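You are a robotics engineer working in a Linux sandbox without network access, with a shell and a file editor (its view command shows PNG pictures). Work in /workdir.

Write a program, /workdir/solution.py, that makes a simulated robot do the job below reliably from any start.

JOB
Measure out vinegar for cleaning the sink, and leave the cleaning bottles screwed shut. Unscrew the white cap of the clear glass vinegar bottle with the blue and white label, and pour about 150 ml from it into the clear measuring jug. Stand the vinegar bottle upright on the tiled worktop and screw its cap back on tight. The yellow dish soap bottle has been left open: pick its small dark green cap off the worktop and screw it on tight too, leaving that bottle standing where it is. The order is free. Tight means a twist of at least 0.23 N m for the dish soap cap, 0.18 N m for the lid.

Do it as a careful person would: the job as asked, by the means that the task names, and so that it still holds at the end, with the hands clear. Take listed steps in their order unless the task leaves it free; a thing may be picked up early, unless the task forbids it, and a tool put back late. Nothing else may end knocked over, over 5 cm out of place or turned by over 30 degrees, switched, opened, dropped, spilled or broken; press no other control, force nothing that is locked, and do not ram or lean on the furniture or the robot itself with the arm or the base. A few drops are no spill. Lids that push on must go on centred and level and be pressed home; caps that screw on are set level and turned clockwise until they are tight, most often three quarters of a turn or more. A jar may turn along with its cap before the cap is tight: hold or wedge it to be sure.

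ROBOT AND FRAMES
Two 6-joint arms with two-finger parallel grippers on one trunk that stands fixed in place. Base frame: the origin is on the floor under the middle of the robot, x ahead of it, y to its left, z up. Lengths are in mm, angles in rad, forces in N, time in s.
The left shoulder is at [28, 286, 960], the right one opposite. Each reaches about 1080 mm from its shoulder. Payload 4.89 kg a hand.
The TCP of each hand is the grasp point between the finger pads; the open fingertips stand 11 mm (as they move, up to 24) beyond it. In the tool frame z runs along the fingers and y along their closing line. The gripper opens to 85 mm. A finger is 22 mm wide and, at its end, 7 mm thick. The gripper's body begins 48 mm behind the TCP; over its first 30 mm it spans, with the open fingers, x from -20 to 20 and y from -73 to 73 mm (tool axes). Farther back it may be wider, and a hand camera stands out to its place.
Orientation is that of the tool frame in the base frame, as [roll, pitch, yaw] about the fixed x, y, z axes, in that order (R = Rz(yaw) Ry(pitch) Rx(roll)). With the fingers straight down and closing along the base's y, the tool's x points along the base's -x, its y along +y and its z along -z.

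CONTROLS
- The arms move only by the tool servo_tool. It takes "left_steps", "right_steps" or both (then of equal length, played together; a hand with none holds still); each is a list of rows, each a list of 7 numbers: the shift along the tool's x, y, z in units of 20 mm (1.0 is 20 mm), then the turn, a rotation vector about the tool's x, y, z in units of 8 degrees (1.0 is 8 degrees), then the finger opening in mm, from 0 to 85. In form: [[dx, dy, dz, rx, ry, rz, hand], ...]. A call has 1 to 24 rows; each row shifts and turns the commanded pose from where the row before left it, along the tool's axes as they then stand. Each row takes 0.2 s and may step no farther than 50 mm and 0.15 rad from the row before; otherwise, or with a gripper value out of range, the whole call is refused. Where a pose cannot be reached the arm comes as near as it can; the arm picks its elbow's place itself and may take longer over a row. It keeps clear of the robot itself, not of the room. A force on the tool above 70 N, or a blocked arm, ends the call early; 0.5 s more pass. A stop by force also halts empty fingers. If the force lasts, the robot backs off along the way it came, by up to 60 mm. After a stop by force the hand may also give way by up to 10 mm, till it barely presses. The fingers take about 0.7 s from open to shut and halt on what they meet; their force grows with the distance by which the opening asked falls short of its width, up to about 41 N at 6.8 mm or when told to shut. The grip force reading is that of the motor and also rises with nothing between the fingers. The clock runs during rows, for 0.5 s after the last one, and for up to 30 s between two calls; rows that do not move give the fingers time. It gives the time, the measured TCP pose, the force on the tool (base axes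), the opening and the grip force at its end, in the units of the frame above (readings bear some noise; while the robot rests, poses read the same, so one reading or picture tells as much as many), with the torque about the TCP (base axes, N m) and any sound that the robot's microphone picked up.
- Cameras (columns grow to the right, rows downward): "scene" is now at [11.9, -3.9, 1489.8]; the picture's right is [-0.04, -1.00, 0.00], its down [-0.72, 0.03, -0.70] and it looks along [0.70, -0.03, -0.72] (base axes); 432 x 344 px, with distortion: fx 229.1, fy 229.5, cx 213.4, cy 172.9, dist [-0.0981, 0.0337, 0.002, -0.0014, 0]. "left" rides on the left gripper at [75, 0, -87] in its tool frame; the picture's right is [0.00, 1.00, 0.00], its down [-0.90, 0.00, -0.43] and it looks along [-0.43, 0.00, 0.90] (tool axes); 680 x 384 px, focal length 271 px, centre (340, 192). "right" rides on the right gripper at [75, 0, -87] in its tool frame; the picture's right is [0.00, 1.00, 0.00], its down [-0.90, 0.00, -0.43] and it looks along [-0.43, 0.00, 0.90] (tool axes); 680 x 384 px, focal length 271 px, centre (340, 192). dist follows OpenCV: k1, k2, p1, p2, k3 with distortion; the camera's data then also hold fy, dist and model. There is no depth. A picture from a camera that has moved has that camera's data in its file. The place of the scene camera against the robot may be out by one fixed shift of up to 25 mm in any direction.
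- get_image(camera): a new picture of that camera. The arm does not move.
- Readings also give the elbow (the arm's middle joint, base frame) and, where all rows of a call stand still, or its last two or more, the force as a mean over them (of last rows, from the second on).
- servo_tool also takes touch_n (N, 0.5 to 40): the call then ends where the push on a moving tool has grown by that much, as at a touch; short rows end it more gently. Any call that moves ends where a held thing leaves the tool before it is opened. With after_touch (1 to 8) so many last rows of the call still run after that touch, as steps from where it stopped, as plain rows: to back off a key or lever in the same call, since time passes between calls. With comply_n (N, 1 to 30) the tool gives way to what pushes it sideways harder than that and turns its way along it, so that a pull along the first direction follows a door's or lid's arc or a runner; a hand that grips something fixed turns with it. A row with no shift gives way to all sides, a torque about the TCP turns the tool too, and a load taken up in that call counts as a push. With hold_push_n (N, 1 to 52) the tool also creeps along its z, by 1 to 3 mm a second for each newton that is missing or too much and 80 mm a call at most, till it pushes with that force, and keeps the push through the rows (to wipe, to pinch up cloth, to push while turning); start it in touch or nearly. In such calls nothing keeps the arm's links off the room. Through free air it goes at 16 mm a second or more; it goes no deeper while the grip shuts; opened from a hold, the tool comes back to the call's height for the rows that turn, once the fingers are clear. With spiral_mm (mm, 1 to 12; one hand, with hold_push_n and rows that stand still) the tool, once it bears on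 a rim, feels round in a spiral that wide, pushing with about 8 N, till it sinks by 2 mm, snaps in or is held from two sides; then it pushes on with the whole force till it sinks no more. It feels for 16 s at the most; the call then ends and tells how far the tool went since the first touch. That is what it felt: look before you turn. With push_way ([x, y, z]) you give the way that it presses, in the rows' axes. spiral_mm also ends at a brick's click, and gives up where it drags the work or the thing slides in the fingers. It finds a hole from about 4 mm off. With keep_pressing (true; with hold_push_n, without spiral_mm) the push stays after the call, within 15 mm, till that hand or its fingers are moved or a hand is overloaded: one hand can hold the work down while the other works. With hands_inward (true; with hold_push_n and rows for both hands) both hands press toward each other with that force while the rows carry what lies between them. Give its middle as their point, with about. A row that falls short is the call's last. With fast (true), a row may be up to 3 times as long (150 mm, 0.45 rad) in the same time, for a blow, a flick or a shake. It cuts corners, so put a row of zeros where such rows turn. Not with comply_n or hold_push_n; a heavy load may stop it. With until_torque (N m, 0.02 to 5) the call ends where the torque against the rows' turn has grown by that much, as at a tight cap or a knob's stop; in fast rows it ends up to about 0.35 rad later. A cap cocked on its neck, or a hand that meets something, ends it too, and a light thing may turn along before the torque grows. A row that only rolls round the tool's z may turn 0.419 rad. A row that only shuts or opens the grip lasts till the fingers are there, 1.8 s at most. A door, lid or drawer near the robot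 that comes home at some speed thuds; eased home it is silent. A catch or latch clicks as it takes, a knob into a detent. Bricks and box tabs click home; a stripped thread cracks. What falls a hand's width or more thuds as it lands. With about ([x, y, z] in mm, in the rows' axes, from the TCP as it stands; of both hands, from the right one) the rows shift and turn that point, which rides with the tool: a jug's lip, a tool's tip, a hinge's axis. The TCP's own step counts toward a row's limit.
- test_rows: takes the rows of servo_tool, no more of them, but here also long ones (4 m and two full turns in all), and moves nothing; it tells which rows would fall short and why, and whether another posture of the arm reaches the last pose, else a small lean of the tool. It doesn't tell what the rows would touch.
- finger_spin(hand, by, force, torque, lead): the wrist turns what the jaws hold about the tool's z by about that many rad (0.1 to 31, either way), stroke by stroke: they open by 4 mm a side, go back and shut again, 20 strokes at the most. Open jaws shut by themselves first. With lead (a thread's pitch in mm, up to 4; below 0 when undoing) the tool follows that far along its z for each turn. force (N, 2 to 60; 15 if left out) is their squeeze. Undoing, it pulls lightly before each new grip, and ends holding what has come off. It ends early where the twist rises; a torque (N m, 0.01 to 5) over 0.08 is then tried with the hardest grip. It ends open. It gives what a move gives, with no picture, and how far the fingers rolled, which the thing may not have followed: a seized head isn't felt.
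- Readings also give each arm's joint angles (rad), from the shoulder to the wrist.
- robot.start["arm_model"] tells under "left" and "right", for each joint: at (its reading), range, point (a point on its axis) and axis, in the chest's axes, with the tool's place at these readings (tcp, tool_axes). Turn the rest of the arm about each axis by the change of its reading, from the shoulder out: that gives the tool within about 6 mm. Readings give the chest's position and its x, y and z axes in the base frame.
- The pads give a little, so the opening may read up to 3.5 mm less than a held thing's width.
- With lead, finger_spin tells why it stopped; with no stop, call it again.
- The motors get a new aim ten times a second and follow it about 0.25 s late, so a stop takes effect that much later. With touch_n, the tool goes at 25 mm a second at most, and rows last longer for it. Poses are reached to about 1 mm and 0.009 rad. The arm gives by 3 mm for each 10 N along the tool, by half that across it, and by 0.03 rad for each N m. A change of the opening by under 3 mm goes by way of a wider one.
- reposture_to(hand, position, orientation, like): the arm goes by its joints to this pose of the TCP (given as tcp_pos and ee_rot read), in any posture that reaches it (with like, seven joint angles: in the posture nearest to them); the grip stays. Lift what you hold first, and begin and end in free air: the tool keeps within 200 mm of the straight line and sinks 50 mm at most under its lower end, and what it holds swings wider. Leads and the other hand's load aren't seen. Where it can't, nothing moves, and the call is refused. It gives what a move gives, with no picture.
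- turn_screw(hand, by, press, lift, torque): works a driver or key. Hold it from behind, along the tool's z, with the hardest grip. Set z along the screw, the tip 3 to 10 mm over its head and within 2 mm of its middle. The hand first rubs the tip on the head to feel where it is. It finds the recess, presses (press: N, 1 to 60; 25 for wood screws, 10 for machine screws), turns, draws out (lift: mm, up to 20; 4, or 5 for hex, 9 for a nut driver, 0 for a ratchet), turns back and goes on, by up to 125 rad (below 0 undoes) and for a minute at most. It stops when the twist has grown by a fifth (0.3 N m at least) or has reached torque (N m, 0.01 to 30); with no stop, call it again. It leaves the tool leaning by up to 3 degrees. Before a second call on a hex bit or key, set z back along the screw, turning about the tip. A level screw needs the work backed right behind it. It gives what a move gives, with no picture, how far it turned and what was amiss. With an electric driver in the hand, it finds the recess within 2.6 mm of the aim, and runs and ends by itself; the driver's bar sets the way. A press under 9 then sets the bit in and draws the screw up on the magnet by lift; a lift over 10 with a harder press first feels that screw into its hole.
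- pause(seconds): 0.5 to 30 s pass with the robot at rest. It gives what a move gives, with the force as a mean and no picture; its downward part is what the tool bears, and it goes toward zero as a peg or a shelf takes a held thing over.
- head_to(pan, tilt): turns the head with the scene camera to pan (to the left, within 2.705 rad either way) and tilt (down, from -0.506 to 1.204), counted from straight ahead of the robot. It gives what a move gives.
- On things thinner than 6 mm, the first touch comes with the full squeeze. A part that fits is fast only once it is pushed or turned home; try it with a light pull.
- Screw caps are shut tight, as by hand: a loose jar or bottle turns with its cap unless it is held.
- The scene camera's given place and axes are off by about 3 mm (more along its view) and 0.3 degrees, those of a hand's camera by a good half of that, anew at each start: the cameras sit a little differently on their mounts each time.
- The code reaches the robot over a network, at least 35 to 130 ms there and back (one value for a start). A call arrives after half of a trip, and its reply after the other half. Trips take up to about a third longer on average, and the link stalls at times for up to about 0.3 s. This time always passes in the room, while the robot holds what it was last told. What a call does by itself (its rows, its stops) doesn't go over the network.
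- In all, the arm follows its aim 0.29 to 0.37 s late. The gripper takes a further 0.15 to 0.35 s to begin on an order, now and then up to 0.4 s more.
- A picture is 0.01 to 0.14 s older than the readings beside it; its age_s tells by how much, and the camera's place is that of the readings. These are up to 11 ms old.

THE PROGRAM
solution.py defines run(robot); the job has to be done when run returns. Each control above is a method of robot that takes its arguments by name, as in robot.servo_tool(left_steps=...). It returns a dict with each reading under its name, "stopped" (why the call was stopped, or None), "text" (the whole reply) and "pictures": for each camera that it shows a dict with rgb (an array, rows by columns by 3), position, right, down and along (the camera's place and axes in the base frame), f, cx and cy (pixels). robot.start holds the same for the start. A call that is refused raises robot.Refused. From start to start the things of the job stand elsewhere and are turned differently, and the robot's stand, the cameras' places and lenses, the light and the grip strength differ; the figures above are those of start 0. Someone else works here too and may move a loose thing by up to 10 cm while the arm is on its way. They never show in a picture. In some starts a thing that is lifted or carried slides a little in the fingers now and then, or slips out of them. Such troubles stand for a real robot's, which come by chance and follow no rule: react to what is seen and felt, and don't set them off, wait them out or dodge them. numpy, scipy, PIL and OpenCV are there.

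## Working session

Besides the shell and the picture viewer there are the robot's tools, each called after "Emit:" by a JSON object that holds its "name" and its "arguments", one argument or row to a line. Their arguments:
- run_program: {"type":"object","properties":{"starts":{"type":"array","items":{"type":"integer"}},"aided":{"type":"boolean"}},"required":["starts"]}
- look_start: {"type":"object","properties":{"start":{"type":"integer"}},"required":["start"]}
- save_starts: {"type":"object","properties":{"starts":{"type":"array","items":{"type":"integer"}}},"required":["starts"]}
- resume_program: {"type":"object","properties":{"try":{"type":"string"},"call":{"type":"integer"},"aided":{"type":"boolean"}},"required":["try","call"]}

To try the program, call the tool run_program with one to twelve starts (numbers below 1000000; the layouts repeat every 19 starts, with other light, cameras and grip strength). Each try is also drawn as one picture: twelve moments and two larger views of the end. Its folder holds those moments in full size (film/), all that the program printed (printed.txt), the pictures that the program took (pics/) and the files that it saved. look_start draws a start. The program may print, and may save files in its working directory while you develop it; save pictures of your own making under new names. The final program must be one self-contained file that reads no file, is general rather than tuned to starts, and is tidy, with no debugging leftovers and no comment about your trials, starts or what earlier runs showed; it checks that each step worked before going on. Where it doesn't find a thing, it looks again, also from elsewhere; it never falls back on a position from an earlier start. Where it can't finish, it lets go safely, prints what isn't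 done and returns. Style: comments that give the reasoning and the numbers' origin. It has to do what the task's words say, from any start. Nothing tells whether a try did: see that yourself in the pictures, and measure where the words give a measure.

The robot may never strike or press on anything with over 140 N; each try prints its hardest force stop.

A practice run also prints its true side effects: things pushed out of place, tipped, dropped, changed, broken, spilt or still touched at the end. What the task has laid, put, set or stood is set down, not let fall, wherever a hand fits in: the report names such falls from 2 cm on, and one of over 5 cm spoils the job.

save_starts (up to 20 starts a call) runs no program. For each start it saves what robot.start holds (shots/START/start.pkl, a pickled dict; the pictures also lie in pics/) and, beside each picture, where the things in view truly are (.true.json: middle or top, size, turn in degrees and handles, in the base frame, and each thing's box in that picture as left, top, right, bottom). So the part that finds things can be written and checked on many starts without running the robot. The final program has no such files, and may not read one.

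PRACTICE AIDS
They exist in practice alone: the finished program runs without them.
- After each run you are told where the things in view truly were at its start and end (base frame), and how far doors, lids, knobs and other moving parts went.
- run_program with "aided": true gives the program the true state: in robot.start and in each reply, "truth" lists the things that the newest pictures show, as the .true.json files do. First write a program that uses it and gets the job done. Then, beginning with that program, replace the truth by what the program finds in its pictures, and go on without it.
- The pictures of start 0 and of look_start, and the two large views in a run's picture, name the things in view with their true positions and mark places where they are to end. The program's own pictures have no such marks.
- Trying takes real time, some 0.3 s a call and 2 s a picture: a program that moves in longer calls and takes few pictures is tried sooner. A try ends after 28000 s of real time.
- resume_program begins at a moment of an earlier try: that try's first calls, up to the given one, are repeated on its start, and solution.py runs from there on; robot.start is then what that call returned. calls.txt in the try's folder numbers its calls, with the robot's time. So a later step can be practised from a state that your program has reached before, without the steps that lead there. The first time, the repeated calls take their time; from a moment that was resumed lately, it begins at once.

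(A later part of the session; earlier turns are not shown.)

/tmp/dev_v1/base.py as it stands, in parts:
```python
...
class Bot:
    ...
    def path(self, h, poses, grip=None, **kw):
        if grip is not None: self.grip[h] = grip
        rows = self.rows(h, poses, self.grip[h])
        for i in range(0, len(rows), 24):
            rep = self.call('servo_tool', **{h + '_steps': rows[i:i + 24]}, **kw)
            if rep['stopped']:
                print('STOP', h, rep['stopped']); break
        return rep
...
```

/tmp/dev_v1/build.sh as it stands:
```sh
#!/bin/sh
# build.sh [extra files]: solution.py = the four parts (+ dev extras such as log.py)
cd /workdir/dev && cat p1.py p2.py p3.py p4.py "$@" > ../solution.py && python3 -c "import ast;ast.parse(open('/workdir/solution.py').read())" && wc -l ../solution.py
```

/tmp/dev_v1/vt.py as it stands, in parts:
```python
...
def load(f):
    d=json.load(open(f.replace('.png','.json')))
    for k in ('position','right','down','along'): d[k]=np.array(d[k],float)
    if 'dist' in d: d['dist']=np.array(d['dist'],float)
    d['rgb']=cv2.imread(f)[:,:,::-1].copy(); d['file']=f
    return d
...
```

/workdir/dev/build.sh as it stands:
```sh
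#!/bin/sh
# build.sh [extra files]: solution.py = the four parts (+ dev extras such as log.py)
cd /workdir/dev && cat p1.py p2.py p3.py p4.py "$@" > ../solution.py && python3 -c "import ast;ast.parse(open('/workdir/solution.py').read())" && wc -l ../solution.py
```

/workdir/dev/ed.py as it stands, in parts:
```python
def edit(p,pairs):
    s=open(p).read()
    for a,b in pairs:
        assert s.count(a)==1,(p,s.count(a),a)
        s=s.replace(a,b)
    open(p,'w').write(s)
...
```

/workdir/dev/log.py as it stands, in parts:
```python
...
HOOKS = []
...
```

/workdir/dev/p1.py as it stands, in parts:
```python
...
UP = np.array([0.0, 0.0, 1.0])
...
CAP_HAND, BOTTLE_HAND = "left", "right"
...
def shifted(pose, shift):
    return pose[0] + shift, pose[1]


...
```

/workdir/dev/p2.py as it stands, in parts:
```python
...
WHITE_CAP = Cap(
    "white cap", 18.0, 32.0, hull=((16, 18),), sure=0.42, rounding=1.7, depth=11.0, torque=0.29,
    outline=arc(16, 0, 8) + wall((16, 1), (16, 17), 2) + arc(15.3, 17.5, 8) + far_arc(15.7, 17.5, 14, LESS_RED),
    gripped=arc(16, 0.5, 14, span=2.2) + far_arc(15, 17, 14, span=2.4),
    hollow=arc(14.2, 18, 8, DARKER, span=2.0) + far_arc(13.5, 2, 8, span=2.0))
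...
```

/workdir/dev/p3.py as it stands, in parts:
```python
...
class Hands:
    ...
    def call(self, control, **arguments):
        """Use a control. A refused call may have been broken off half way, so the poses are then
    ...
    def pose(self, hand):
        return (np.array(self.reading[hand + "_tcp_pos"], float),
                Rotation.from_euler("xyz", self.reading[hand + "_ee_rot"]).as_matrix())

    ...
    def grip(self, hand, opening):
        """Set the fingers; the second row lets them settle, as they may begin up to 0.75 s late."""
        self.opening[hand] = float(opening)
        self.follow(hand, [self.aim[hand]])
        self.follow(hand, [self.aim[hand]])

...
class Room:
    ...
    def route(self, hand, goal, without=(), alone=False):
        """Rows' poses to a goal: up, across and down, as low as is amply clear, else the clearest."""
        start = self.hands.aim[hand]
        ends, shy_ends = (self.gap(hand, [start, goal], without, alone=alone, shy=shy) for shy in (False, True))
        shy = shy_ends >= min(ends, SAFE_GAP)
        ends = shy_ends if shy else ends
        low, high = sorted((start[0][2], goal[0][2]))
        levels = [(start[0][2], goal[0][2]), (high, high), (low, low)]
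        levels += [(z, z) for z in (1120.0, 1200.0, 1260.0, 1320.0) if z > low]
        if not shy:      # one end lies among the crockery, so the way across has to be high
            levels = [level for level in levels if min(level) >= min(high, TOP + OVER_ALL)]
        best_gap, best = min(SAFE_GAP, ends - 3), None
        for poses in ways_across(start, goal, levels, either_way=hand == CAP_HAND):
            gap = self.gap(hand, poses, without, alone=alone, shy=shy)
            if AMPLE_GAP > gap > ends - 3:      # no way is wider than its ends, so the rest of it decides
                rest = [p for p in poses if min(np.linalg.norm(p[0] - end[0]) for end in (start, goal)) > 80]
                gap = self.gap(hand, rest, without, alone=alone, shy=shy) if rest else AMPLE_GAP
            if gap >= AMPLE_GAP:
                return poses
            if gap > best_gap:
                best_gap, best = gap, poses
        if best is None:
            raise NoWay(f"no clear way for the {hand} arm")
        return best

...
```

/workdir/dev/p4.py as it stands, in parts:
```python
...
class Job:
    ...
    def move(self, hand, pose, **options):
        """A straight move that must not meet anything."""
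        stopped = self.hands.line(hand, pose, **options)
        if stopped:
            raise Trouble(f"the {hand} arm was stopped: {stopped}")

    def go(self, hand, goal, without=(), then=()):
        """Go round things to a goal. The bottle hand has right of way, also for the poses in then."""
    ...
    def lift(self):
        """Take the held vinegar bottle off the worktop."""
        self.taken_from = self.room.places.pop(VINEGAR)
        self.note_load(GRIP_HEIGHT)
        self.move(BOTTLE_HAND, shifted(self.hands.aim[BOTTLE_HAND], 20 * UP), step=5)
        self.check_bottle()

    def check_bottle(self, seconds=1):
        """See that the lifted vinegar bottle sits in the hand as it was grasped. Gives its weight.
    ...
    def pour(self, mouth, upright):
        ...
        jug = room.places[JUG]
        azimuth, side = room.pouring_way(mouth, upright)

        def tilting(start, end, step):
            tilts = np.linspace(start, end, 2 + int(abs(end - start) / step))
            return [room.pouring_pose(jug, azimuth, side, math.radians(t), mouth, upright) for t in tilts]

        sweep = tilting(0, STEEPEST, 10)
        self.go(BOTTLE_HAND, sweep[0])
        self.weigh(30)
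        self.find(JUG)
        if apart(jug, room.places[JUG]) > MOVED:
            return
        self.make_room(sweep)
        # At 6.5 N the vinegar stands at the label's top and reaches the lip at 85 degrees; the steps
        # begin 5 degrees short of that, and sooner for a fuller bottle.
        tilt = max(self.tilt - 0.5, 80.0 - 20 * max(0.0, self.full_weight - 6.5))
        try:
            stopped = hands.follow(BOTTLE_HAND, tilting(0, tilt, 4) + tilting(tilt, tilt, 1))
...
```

```bash
cd /workdir && grep -v '^ *$' runs/044_start176/printed.txt | tail -50 | cut -c1-170; cat > dev/x12.py <<'E'

# dev hook: the bottle sits lower in the hand than it was grasped
def _hook(job, S, truth):
    h = job.hands; lift = job.lift; todo = [120, 42] if h.pose('left')[0][0] * 10 % 2 < 1 else [75, 32]
    def lift2():
        if not todo or WHITE_CAP not in job.room.places: return lift()
        d = todo.pop(0); print('SLIDE', d)
        h.grip('right', 80); job.move('right', shifted(h.aim['right'], d * UP), step=10); h.grip('right', 0)
        cb = job.check_bottle; job.check_bottle = lambda: None
        try: lift()
        finally: job.check_bottle = cb
    job.lift = lift2
    sd = job.set_down
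    def sd2():
        was = job.taken_from; sd()
        if was is not None:
            h.call('get_image', camera='right'); b = truth['vinegar bottle']; print('DOWN', b['centre'], b['tilt'], h.pose('right')[0], h.reading['right_ft_force'])
    job.set_down = sd2
    job.not_tight.clear()
HOOKS.append(_hook)
E
dev/build.sh log.py x12.py
```

```text
   loc 85 white cap 1 True 0.49 [478. 357.] err [-2.  1.] 
   hollow False 0.0 0
== 91 389.0 seat_cap
   top vinegar bottle True [[592.2, 254.0], [592.0, 253.8]] err [ 0.1 -0.1] [[0.51, 0.56], [0.27, 0.26]]
   reach 24.0 0.37 [-1.  -0.3 21.1]
   >> 101 409.8 servo_tool ['stopped in row 8 (left hand): the force on the tool changed by as much as was asked; the commanded p']
   nudge [-0.1  2.2  1.5] 2.9
   nudge [0.  0.  0.4] 2.7
   over False 3.4 [-0.  -0.9]
   nudge [-0.2  0.5  0.2] 2.9
   nudge [-0.3 -1.5 -0.1] 2.0
   over False 2.3 [-0.2 -0.8]
   >> 114 436.6 servo_tool ['the left tool went since the first touch: [1.0, 1.2, -12.4]', 'stopped in row 8 (left hand): it sank and bears again, or is held from two sid
   nudge [0.5 2.6 0.3] 10.5
   nudge [ 0.  -2.6  0.2] 10.8
   over True 14.7 [ 1.7 -0.3]
   sunk 14.7 [ 1.7 -0.3]
== 119 445.4 tighten_cap
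   >> 121 453.8 servo_tool ['stopped in row 17 (left hand): the torque grew by the amount asked; the commanded pose is now the me']
   >> 122 466.8 finger_spin ['fingers rolled: 0.017', 'strokes: 2', 'stopped: the twist at the wrist rose to the torque asked for']
   roll -2.225 47.2
   top vinegar bottle False [[592.4, 253.7]] err [-0.6 -0.3] [[0.14], [0.61]]
== 128 478.0 set_down
== 134 490.0 lay_down
== 134 490.0 pick_up_dish soap cap
   loc 136 green cap 1 True 0.66 [479.5 150. ] err [-0.5  0. ] 
   loc 138 green cap 1 True 0.64 [478.5 150.5] err [-1.5  0.5] 
   hollow False 0.02 0
== 144 508.2 grasp_dish soap bottle
   grasp dish soap bottle [[71.   71.62  0.5   0.2 ]]
   loc 147 dish soap bottle 1 True 0.7 [671.5  66.5] err [-0.5 -1.5] 
   loc 150 dish soap bottle 1 True 0.7 [672.5  67.5] err [ 0.5 -0.5] 
== 157 535.7 seat_cap
   top dish soap bottle True [[671.8, 68.0], [673.0, 66.8]] err [-0.6  0.4] [[0.68, 0.68], [0.15, 0.11]]
   reach 23.0 0.54 [-1.4 -0.2 22.5]
   >> 167 556.9 servo_tool ['stopped in row 6 (left hand): the force on the tool changed by as much as was asked; the commanded p']
   nudge [0.8 1.3 0.1] 1.1
   nudge [ 0.3 -1.3 -0.3] -0.1
   over True 0.7 [-0.5 -1.5]
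   sunk 0.7 [-0.5 -1.5]
== 173 568.1 tighten_cap
   >> 176 578.9 servo_tool ['stopped in row 6 (left hand): the force on the tool changed by as much as was asked; the commanded p']
   >> 178 602.6 finger_spin ['fingers rolled: 0.14', 'strokes: 2', 'stopped: the twist at the wrist rose to the torque asked for']
   roll 0.216 40.9
   top dish soap bottle False [[673.9, 66.9]] err [ 0.9 -0.1] [[0.17], [0.68]]
== 183 611.2 set_down
== 189 622.5 recover
== 191 624.8 lay_down
Poured 149 ml by weight. All done.
cpu 22 calls 192 time 627.1
1621 ../solution.py
```

Emit:
{"name": "run_program", "arguments": {
  "starts": [176,168,179,184],
  "aided": true
}}

```text
start 176: the program ran to its end; ended at 747 s after 242 calls; force stops 0; side effects: none; picture: runs/045_start176/film.png
truly, at the start (base frame, mm): vinegar bottle middle [563.0, 29.0, 1019.0], turned 133.0 degrees; measuring jug middle [500.0, -349.0, 975.0], turned -103.0 degrees; tiled worktop top [770.0, -80.0, 903.0], turned -90.0 degrees; dish soap bottle middle [672.0, 68.0, 996.0], turned 97.0 degrees; lid middle [563.0, 29.0, 1130.0], turned 133.0 degrees; dish soap cap middle [480.0, 150.0, 911.0], turned -90.0 degrees
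truly, at the end (base frame, mm): vinegar bottle middle [592.0, 255.0, 1019.0], turned 104.0 degrees; measuring jug middle [500.0, -349.0, 975.0], turned -103.0 degrees; tiled worktop top [770.0, -80.0, 903.0], turned -90.0 degrees; dish soap bottle middle [672.0, 68.0, 996.0], turned 97.0 degrees; lid middle [592.0, 255.0, 1131.0], turned 177.0 degrees; kettle lid middle [796.0, 494.0, 1118.0], turned to -0.0 degrees (shut 0.0, open 82.0); kettle switch middle [722.0, 412.0, 941.0], turned to 0.0 degrees (shut 0.0, open 14.0); kettle middle [805.0, 467.0, 1017.0], turned -70.0 degrees; dish soap cap middle [480.0, 150.0, 911.0], turned -90.0 degrees; kettle base middle [794.0, 497.0, 914.0], turned -70.0 degrees
truly, parts that move: kettle lid turns from 0 (shut) to 82 (open) degrees: -0 at the start, -0 to -0 on the way, -0 at the end; kettle switch turns from 0 (shut) to 14 (open) degrees: 0 at the start, 0 to 0 on the way, 0 at the end; left low cupboard door turns from 0 (shut) to 108 (open) degrees: 0 at the start, 0 to 0 on the way, 0 at the end; food waste caddy lid turns from 0 (shut) to 108 (open) degrees: -0 at the start, -0 to -0 on the way, -0 at the end

start 168: the program ran to its end; ended at 748 s after 216 calls; force stops 0; side effects: none; picture: runs/045_start168/film.png
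truly, at the start (base frame, mm): vinegar bottle middle [566.0, 63.0, 1019.0], turned 41.0 degrees; measuring jug middle [581.0, -78.0, 975.0], turned -13.0 degrees; tiled worktop top [820.0, 20.0, 903.0], turned -90.0 degrees; dish soap bottle middle [680.0, 346.0, 996.0], turned -13.0 degrees; lid middle [566.0, 63.0, 1130.0], turned 41.0 degrees; dish soap cap middle [530.0, 250.0, 911.0], turned -90.0 degrees
truly, at the end (base frame, mm): vinegar bottle middle [642.0, 114.0, 1019.0], turned 56.0 degrees; measuring jug middle [581.0, -78.0, 975.0], turned -13.0 degrees; tiled worktop top [820.0, 20.0, 903.0], turned -90.0 degrees; dish soap bottle middle [680.0, 346.0, 996.0], turned -13.0 degrees; kettle lid middle [846.0, 594.0, 1118.0], turned to -0.0 degrees (shut 0.0, open 82.0); kettle switch middle [772.0, 512.0, 941.0], turned to 0.0 degrees (shut 0.0, open 14.0); kettle middle [855.0, 567.0, 1017.0], turned -70.0 degrees; lid middle [642.0, 114.0, 1131.0], turned 76.0 degrees; dish soap cap middle [530.0, 250.0, 911.0], turned -90.0 degrees; kettle base middle [844.0, 597.0, 914.0], turned -70.0 degrees
truly, parts that move: kettle lid turns from 0 (shut) to 82 (open) degrees: -0 at the start, -0 to -0 on the way, -0 at the end; kettle switch turns from 0 (shut) to 14 (open) degrees: 0 at the start, 0 to 0 on the way, 0 at the end; food waste caddy lid turns from 0 (shut) to 108 (open) degrees: -0 at the start, -0 to -0 on the way, -0 at the end

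start 179: the program ran to its end; ended at 796 s after 236 calls; force stops 0; side effects: none; picture: runs/045_start179/film.png
truly, at the start (base frame, mm): vinegar bottle middle [505.0, 131.0, 1019.0], turned -51.0 degrees; measuring jug middle [458.0, -203.0, 975.0], turned -106.0 degrees; tiled worktop top [770.0, 20.0, 903.0], turned -90.0 degrees; dish soap bottle middle [631.0, 166.0, 996.0], turned -147.0 degrees; lid middle [505.0, 131.0, 1130.0], turned -51.0 degrees; dish soap cap middle [480.0, 250.0, 911.0], turned -90.0 degrees
truly, at the end (base frame, mm): vinegar bottle middle [588.0, 9.0, 1019.0], turned -56.0 degrees; measuring jug middle [458.0, -203.0, 975.0], turned -106.0 degrees; tiled worktop top [770.0, 20.0, 903.0], turned -90.0 degrees; dish soap bottle middle [631.0, 166.0, 996.0], turned -147.0 degrees; kettle lid middle [796.0, 594.0, 1118.0], turned to -0.0 degrees (shut 0.0, open 82.0); kettle switch middle [722.0, 512.0, 941.0], turned to 0.0 degrees (shut 0.0, open 14.0); kettle middle [805.0, 567.0, 1017.0], turned -70.0 degrees; lid middle [588.0, 9.0, 1131.0], turned -19.0 degrees; dish soap cap middle [480.0, 250.0, 911.0], turned -90.0 degrees; kettle base middle [794.0, 597.0, 914.0], turned -70.0 degrees
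truly, parts that move: kettle lid turns from 0 (shut) to 82 (open) degrees: -0 at the start, -0 to -0 on the way, -0 at the end; kettle switch turns from 0 (shut) to 14 (open) degrees: 0 at the start, 0 to 0 on the way, 0 at the end; left low cupboard door turns from 0 (shut) to 108 (open) degrees: 0 at the start, 0 to 0 on the way, 0 at the end; food waste caddy lid turns from 0 (shut) to 108 (open) degrees: -0 at the start, -0 to -0 on the way, -0 at the end

start 184: the program ran to its end; ended at 764 s after 221 calls; force stops 0; side effects: none; picture: runs/045_start184/film.png
truly, at the start (base frame, mm): vinegar bottle middle [655.0, -17.0, 1019.0], turned -113.0 degrees; measuring jug middle [545.0, -449.0, 975.0], turned -178.0 degrees; tiled worktop top [820.0, -30.0, 903.0], turned -90.0 degrees; dish soap bottle middle [763.0, 228.0, 996.0], turned 169.0 degrees; lid middle [655.0, -17.0, 1130.0], turned -113.0 degrees; dish soap cap middle [530.0, 200.0, 911.0], turned -90.0 degrees
truly, at the end (base frame, mm): vinegar bottle middle [610.0, -59.0, 1019.0], turned -106.0 degrees; measuring jug middle [545.0, -449.0, 975.0], turned -178.0 degrees; tiled worktop top [820.0, -30.0, 903.0], turned -90.0 degrees; dish soap bottle middle [763.0, 228.0, 996.0], turned 169.0 degrees; kettle lid middle [846.0, 544.0, 1118.0], turned to -0.0 degrees (shut 0.0, open 82.0); lid middle [610.0, -59.0, 1131.0], turned -73.0 degrees; kettle switch middle [772.0, 462.0, 941.0], turned to 0.0 degrees (shut 0.0, open 14.0); kettle middle [855.0, 517.0, 1017.0], turned -70.0 degrees; dish soap cap middle [530.0, 200.0, 911.0], turned -90.0 degrees; kettle base middle [844.0, 547.0, 914.0], turned -70.0 degrees
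truly, parts that move: food waste caddy lid turns from 0 (shut) to 108 (open) degrees: -0 at the start, -0 to -0 on the way, -0 at the end; kettle switch turns from 0 (shut) to 14 (open) degrees: 0 at the start, 0 to 0 on the way, 0 at the end; kettle lid turns from 0 (shut) to 82 (open) degrees: -0 at the start, -0 to -0 on the way, -0 at the end; top drawer slides from 0 (shut) to 640 (open) mm: 0 at the start, 0 to 0 on the way, 0 at the end
```

```bash
cd /workdir; for r in runs/045*; do echo "## $r"; grep -E 'SLIDE|DOWN|Trouble|weigh 30|Poured|recover|thud|over [TF]|CRASH|== .*pour|right hand|MOVED' $r/printed.txt | cut -c1-110; done
```

```text
## runs/045_start168
SLIDE 120
== 48 137.7 pour
Trouble: the vinegar bottle has slipped in the hand
== 50 170.8 recover
   >> 56 185.2 servo_tool ['stopped in row 8 (right hand): the force on the tool changed by as much as was ask
DOWN [641.0, 117.0, 1020.0] 1 [ 643.9  116.  1106.2] [0.4, -0.2, -3.0]
SLIDE 42
== 90 255.2 pour
   weigh 30 0.0 0 6.41 [-0.   -0.01 -0.02]
Trouble: the vinegar bottle has slipped in the hand
== 98 308.6 recover
   >> 106 326.9 servo_tool ['stopped in row 9 (right hand): the force on the tool changed by as much as was as
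DOWN [643.0, 114.0, 1020.0] 0 [ 644.7  113.7 1027.8] [-1.0, 0.2, -3.1]
== 136 391.6 pour
   weigh 30 0.0 3 6.41 [ 0.   -0.01  0.05]
   weigh 30 90.6 152 6.41 [-0.03  0.   -0.04]
   >> 168 630.5 servo_tool ['stopped in row 7 (right hand): the force on the tool changed by as much as was as
DOWN [641.0, 114.0, 1020.0] 0 [641.5 114.3 984.1] [0.4, -0.5, -3.0]
   over True 11.9 [ 0.4 -0.8]
== 213 743.0 recover
Poured 152 ml by weight. All done.
## runs/045_start176
SLIDE 75
== 49 132.8 pour
   >> 50 134.6 servo_tool ['stopped in row 6 (right hand): the held thing left the tool; the commanded pose is
Trouble: the right arm was stopped: stopped in row 6 (right hand): the held thing left the tool; the commanded
== 50 134.6 recover
SLIDE 32
== 86 204.6 pour
   weigh 30 0.0 0 6.42 [0.   0.   0.01]
Trouble: the vinegar bottle has slipped in the hand
== 94 257.8 recover
   >> 102 278.1 servo_tool ['stopped in row 15 (right hand): the force on the tool changed by as much as was a
DOWN [592.0, 255.0, 1020.0] 0 [ 591.8  254.8 1016.9] [-0.2, -1.3, -3.5]
== 132 341.6 pour
   weigh 30 0.0 2 6.42 [ 0.03 -0.02 -0.02]
   weigh 30 90.7 149 6.42 [ 0.01  0.02 -0.02]
   >> 163 579.7 servo_tool ['stopped in row 24 (right hand): the force on the tool changed by as much as was a
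DOWN [592.0, 256.0, 1020.0] 1 [590.6 255.9 995.9] [-0.2, 0.2, -3.1]
   over False 1.0 [-0.2 -0.8]
   over False 1.1 [-0.8 -1.5]
   over True 12.4 [ 2.1 -0.9]
== 239 741.9 recover
Poured 149 ml by weight. All done.
## runs/045_start179
SLIDE 120
== 48 134.8 pour
Trouble: the vinegar bottle has slipped in the hand
== 50 168.5 recover
   >> 56 182.5 servo_tool ['stopped in row 6 (right hand): the force on the tool changed by as much as was ask
DOWN [590.0, 10.0, 1020.0] 0 [ 589.7    9.1 1106.5] [0.1, 0.8, -4.5]
SLIDE 42
== 91 253.3 pour
   weigh 30 0.0 0 6.5 [ 0.02  0.02 -0.02]
Trouble: the vinegar bottle has slipped in the hand
== 99 306.1 recover
   >> 106 322.2 servo_tool ['stopped in row 10 (right hand): the force on the tool changed by as much as was a
DOWN [591.0, 11.0, 1019.0] 0 [ 591.3   10.8 1027.7] [-0.7, -0.5, -3.4]
== 137 387.9 pour
   weigh 30 0.0 5 6.5 [ 0.02 -0.01 -0.  ]
   weigh 30 90.4 149 6.5 [ 0.05  0.01 -0.02]
   >> 172 660.1 servo_tool ['stopped in row 7 (right hand): the force on the tool changed by as much as was as
DOWN [589.0, 9.0, 1020.0] 0 [590.4   8.7 986.2] [-0.1, 0.4, -3.7]
   over False 2.3 [-1.   0.1]
   over False 2.4 [-0.5  0.1]
   over True 13.8 [-2.5  0.7]
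== 233 790.9 recover
Poured 149 ml by weight. All done.
## runs/045_start184
SLIDE 120
== 50 130.5 pour
Trouble: the vinegar bottle has slipped in the hand
== 52 165.2 recover
   >> 57 176.0 servo_tool ['stopped in row 16 (right hand): the force on the tool changed by as much as was as
DOWN [633.0, -49.0, 1021.0] 6 [ 611.8  -60.9 1138.4] [0.4, 0.3, -4.1]
MOVED 59 vinegar bottle [633.0, -49.0, 1021.0] [644.0, -42.0, 1019.0]
SLIDE 42
== 95 258.4 pour
   weigh 30 0.0 0 6.5 [-0.01  0.01 -0.01]
Trouble: the vinegar bottle has slipped in the hand
== 103 316.2 recover
   >> 108 325.7 servo_tool ['stopped in row 10 (right hand): the force on the tool changed by as much as was a
DOWN [609.0, -62.0, 1020.0] 1 [ 610.4  -60.9 1027. ] [0.1, 0.2, -4.6]
== 138 387.5 pour
   weigh 30 0.0 8 6.5 [ 0.02 -0.05 -0.02]
   weigh 30 90.7 158 6.5 [-0.    0.02  0.03]
   >> 171 657.1 servo_tool ['stopped in row 6 (right hand): the force on the tool changed by as much as was as
DOWN [611.0, -59.0, 1020.0] 0 [609.3 -59.7 985.7] [-0.1, 1.2, -2.7]
   over True 13.7 [-1.9  1.4]
== 218 759.2 recover
Poured 158 ml by weight. All done.
```

```bash
cd /workdir && python3 - <<'E'
import sys; sys.path.insert(0,'dev')
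from ed import *
edit('dev/p3.py',[('''        levels += [(z, z) for z in (1120.0''','''        if hand == BOTTLE_HAND and self.load[hand] is not None:      # an open bottle is best carried low
            levels.insert(0, levels.pop())
        levels += [(z, z) for z in (1120.0''')])
edit('dev/p4.py',[('''        self.go(BOTTLE_HAND, sweep[0])
''','''        self.go(BOTTLE_HAND, sweep[0])
        self.check_bottle()
''')])
E
export OMP_NUM_THREADS=1; timeout 280 python3 dev/fake.py plain 0 19 | cut -c1-150;  timeout 280 python3 dev/fake.py move 0 57 | grep -c ' ok '; dev/build.sh
```

```text
0 ok  holds 2 carry 1897 cpu 2 (9, 'attempt/<lambda>/shut/seat_cap/line') (29, 'h2/hold/grasp/move/line') [] []
1 ok  holds 2 carry 1646 cpu 3 (26, 'run/attempt/<lambda>/shut/tighten_cap') (31, 'trial/run/attempt/measure_vinegar/pour') [] []
2 ok  holds 2 carry 1618 cpu 2 (9, 'run/attempt/<lambda>/shut/tighten_cap') (31, 'trial/run/attempt/measure_vinegar/pour') [] []
3 ok  holds 3 carry 2147 cpu 2 (9, 'run/attempt/<lambda>/shut/tighten_cap') (31, 'trial/run/attempt/measure_vinegar/pour') [] []
4 ok  holds 2 carry 1926 cpu 3 (4, 'shut/tighten_cap/rise/move/line') (31, 'trial/run/attempt/measure_vinegar/pour') [] []
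5 ok  holds 3 carry 2155 cpu 5 (9, 'run/attempt/<lambda>/shut/tighten_cap') (31, 'trial/run/attempt/measure_vinegar/pour') [] []
6 ok  holds 2 carry 1905 cpu 2 (7, 'shut/tighten_cap/rise/move/line') (31, 'trial/run/attempt/measure_vinegar/pour') [] []
7 ok  holds 2 carry 1916 cpu 2 (26, 'run/attempt/<lambda>/shut/tighten_cap') (31, 'trial/run/attempt/measure_vinegar/pour') [] []
8 ok  holds 2 carry 1932 cpu 3 (4, 'run/attempt/<lambda>/shut/tighten_cap') (31, 'trial/run/attempt/measure_vinegar/pour') [] []
9 ok  holds 2 carry 1688 cpu 3 (9, 'run/attempt/<lambda>/shut/tighten_cap') (31, 'trial/run/attempt/measure_vinegar/pour') [] []
10 ok  holds 2 carry 1561 cpu 3 (9, 'run/attempt/<lambda>/shut/tighten_cap') (31, 'trial/run/attempt/measure_vinegar/pour') [] []
11 ok  holds 2 carry 1775 cpu 2 (25, 'shut/tighten_cap/rise/move/line') (28, '<lambda>/shut/h2/hold/grasp') [] []
12 ok  holds 2 carry 1630 cpu 2 (26, 'run/attempt/<lambda>/shut/tighten_cap') (31, 'trial/run/attempt/measure_vinegar/pour') [] []
13 ok  holds 2 carry 1847 cpu 3 (5, 'shut/tighten_cap/rise/move/line') (31, 'trial/run/attempt/measure_vinegar/pour') [] []
14 ok  holds 2 carry 1734 cpu 2 (9, 'run/attempt/<lambda>/shut/tighten_cap') (31, 'trial/run/attempt/measure_vinegar/pour') [] []
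15 ok  holds 3 carry 2385 cpu 3 (9, 'run/attempt/<lambda>/shut/tighten_cap') (30, 'grasp/go/make_room/go_to_first/go') [] []
16 ok  holds 2 carry 1834 cpu 2 (23, 'shut/tighten_cap/rise/move/line') (14, 'attempt/measure_vinegar/h2/hold/grasp') [] []
17 ok  holds 2 carry 1835 cpu 2 (5, 'run/attempt/<lambda>/shut/tighten_cap') (31, 'trial/run/attempt/measure_vinegar/pour') [] []
18 ok  holds 2 carry 2183 cpu 3 (9, 'run/attempt/<lambda>/shut/tighten_cap') (31, '<lambda>/shut/seat_cap/look_at_top/go') [] []
57
1530 ../solution.py
```

```bash
cd /workdir && sed -n '/# -* the bottle hand/,/# -* the cap hand/p' solution.py
```

```text
    # ------------------------------------------------------------------------ the bottle hand

    def grips(self, hand, thing):
        """Whether the opening fits a thing's width; the pads give by up to 3.5 mm."""
        return -4.5 < self.hands.width(hand) - thing.width < 2.5

    def hold(self, bottle):
        """Have a bottle stand in the hand; the vinegar is moved if the cap hand can't get at it."""
        if self.bottle is not bottle:
            self.release()
            self.grasp(bottle)
            if bottle is VINEGAR and self.room.cap_hand_gap(self.room.places[VINEGAR], SPARE_REACH) < 0:
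                self.lift()
        if self.taken_from is not None:
            self.set_down()
            self.regrip()

    def grasp(self, bottle):
        """Grasp a standing bottle from the side, looking twice more on the way."""
        room = self.room
        seen = bottle in room.places
        for _ in range(5):
            if not seen:
                self.find(bottle)
            ways = room.side_grasps(bottle)
            if not ways:
                raise NoWay(f"there is no room to grasp the {bottle.name}")
            azimuth, self.dip = ways[0][2:]
            over, *lower = room.way_in(room.places[bottle], azimuth, self.dip)
            self.go(BOTTLE_HAND, over, then=lower)
            seen, as_planned = self.confirm(bottle, self.eyes.view(BOTTLE_HAND))
            if not as_planned or not self.eyes.nothing_moved([self.eyes.view(CAP_HAND)], (bottle,)):
                continue
            self.move(BOTTLE_HAND, room.way_in(room.places[bottle], azimuth, self.dip)[1], step=25)
            seen, as_planned = self.confirm(bottle, self.eyes.view(BOTTLE_HAND))
            if as_planned:
                _, stand_off, grasp = room.way_in(room.places[bottle], azimuth, self.dip)
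                poses = [stand_off] + between(stand_off, grasp, 10, 1) + [grasp] * 2
                self.bottle = bottle
                if self.hands.follow(BOTTLE_HAND, poses, touch_n=LIGHT_TOUCH):
                    raise Trouble(f"the hand met something on its way round the {bottle.name}")
                self.hands.grip(BOTTLE_HAND, 0)
                self.regrip()
                return
            self.move(BOTTLE_HAND, over)
        raise Trouble(f"the {bottle.name} is not where it was seen")

    def regrip(self):
        """Let the bottle settle flat on its foot between the fingers, and grip it again."""
        self.hands.grip(BOTTLE_HAND, self.bottle.width + 10)
        self.hands.grip(BOTTLE_HAND, 0)
        if not self.grips(BOTTLE_HAND, self.bottle):
            raise Trouble(f"the {self.bottle.name} is not in the hand")
        self.room.places[self.bottle] = self.hands.pose(BOTTLE_HAND)[0][:2]

    def release(self):
        """Let go of the bottle, back off the way the hand came in, and rest."""
        if self.bottle is None:
            return
        self.set_down()
        self.hands.grip(BOTTLE_HAND, 85)
        # Under the other hand's work, the commanded pose may have crept by some mm.
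        point, axes = self.hands.aim[BOTTLE_HAND] = self.hands.pose(BOTTLE_HAND)
        over, stand_off, _ = self.room.way_in(point, math.atan2(axes[1, 2], axes[0, 2]), self.dip)
        stand_off[0][2] = max(stand_off[0][2], point[2])      # it is higher if the bottle has slipped down
        self.make_room([stand_off, over])
        self.move(BOTTLE_HAND, stand_off, step=15)
        self.bottle = None
        self.move(BOTTLE_HAND, over)
        self.go(BOTTLE_HAND, self.resting_pose())
        self.eyes.nothing_moved([self.eyes.view(BOTTLE_HAND)])

    def note_load(self, grip_height):
        """Have the planning allow for the vinegar bottle, held so high over its foot."""
        up = side_axes(0.0, self.dip)[2]
        self.room.load[BOTTLE_HAND] = np.vstack([
            chain(up * (low - grip_height), up * (high - grip_height), radius, n)
            for low, high, radius, n in ((25, 135, 35, 4), (170, 220, 21, 3))])

    def lift(self):
        """Take the held vinegar bottle off the worktop."""
        self.taken_from = self.room.places.pop(VINEGAR)
        self.note_load(GRIP_HEIGHT)
        self.move(BOTTLE_HAND, shifted(self.hands.aim[BOTTLE_HAND], 20 * UP), step=5)
        self.check_bottle()

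    def check_bottle(self, seconds=1):
        """See that the lifted vinegar bottle sits in the hand as it was grasped. Gives its weight.

        It is grasped at its centre of weight, so when it is tilted, 0.17 N m mean that it has slid
        by about 30 mm. That still leaves its mouth 14 mm inside the jug's rim.
        """
        weight = self.hands.weigh(BOTTLE_HAND, seconds)
        if weight < LEAST_WEIGHT or not self.grips(BOTTLE_HAND, VINEGAR) or self.hands.moment(BOTTLE_HAND) > 0.17:
            raise Trouble("the vinegar bottle has slipped in the hand")
        return weight

    def set_down(self):
        """Stand the vinegar bottle on the worktop, if it is in the air, and keep hold of it."""
        if self.taken_from is None:
            return
        # One that has slipped past its shoulder hangs by its collar, 205 mm over its foot.
        grip_height = GRIP_HEIGHT if self.grips(BOTTLE_HAND, VINEGAR) else 205.0
        self.note_load(grip_height)
        place, azimuth = self.room.vinegar_place(self.taken_from, self.dip)
        axes = side_axes(azimuth, self.dip)
        # The last 55 mm go by touch, as it may have slid that far along its straight part unnoticed.
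        # 8 N are its weight and a little more.
        self.go(BOTTLE_HAND, (above(place, grip_height + 55), axes))
        if not self.hands.line(BOTTLE_HAND, (above(place, GRIP_HEIGHT - 15), axes), step=2, touch_n=8):
            raise Trouble("the vinegar bottle did not meet the worktop")
        self.taken_from = self.room.load[BOTTLE_HAND] = None
        self.room.places[VINEGAR] = place

    # ------------------------------------------------------------------------ pouring

    def measure_vinegar(self):
        """Open the vinegar bottle, pour what still lacks into the jug and stand the bottle down."""
        if self.poured > WANTED_ML - TOLERANCE_ML:
            return
        hands, room = self.hands, self.room
        if JUG not in room.places:
            self.find(JUG)
        self.hold(VINEGAR)
        if self.cap is not WHITE_CAP:
            self.unscrew()
        self.lay_down(keep_free=[room.vinegar_place(room.places[VINEGAR], self.dip)[0]])
        self.find(JUG)
        self.step_aside()
        upright = side_axes(0.0, self.dip).T
        point, axes = hands.pose(BOTTLE_HAND)
        mouth = axes.T @ (above(room.places[VINEGAR], VINEGAR.height) - point)
        self.lift()
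        for _ in range(5):
            if self.poured > WANTED_ML - TOLERANCE_ML:
                self.hold(VINEGAR)
                return
            self.pour(mouth, upright)
        raise Trouble("the vinegar does not run")

    def weigh(self, seconds):
        """Update the amount poured from the weight that the bottle has lost."""
        weight = self.check_bottle(seconds)
        self.full_weight = self.full_weight or weight
        self.poured = (self.full_weight - weight) / NEWTONS_PER_ML

    def pour(self, mouth, upright):
        """Go over the jug and, if it is still there, tilt the bottle step by step, weighing it."""
        hands, room = self.hands, self.room
        jug = room.places[JUG]
        azimuth, side = room.pouring_way(mouth, upright)

        def tilting(start, end, step):
            tilts = np.linspace(start, end, 2 + int(abs(end - start) / step))
            return [room.pouring_pose(jug, azimuth, side, math.radians(t), mouth, upright) for t in tilts]

        sweep = tilting(0, STEEPEST, 10)
        self.go(BOTTLE_HAND, sweep[0])
        self.check_bottle()
        self.weigh(30)
        self.find(JUG)
        if apart(jug, room.places[JUG]) > MOVED:
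            return
        self.make_room(sweep)
        # At 6.5 N the vinegar stands at the label's top and reaches the lip at 85 degrees; the steps
        # begin 5 degrees short of that, and sooner for a fuller bottle.
        tilt = max(self.tilt - 0.5, 80.0 - 20 * max(0.0, self.full_weight - 6.5))
        try:
            stopped = hands.follow(BOTTLE_HAND, tilting(0, tilt, 4) + tilting(tilt, tilt, 1))
            self.check_bottle()
            self.eyes.nothing_moved([self.eyes.view(CAP_HAND)])
            while (not stopped and apart(jug, room.places[JUG]) <= MOVED
                   and self.poured < WANTED_ML - 5 and tilt < STEEPEST):
                # The surface in the level bottle, 110 square cm, lies 15 cm behind the lip, so a degree
                # more pours 30 ml. A degree for each 50 ml that lack comes up to the amount from below.
                running = self.poured > 30
                step = max(0.15, (WANTED_ML - self.poured) / 50) if running else 2.0
                stopped = hands.follow(BOTTLE_HAND, tilting(tilt, tilt + step, 1))
                tilt += step
                self.tilt = max(self.tilt, tilt)
                if running:
                    hands.call("pause", seconds=8)      # the stream dies away
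                self.weigh(25 if running else 5)
        finally:
            lean = math.degrees(math.acos(min(1.0, hands.aim[BOTTLE_HAND][1][2] @ upright[:, 2])))
            back = tilting(lean, 0, 4.5)
            hands.follow(BOTTLE_HAND, between(hands.aim[BOTTLE_HAND], back[0], 20, 0.1) + back[1:])
        if stopped:
            raise Trouble(f"the {BOTTLE_HAND} arm was stopped: {stopped}")
        self.weigh(30)

    # ------------------------------------------------------------------------ the cap hand
```

```bash
cd /workdir && awk 'length>120' solution.py | wc -l && wc -l solution.py && cp solution.py dev/final_v4.py && ls
```

```text
0
1530 solution.py
dev
pics
runs
shots
solution.py
start0
```

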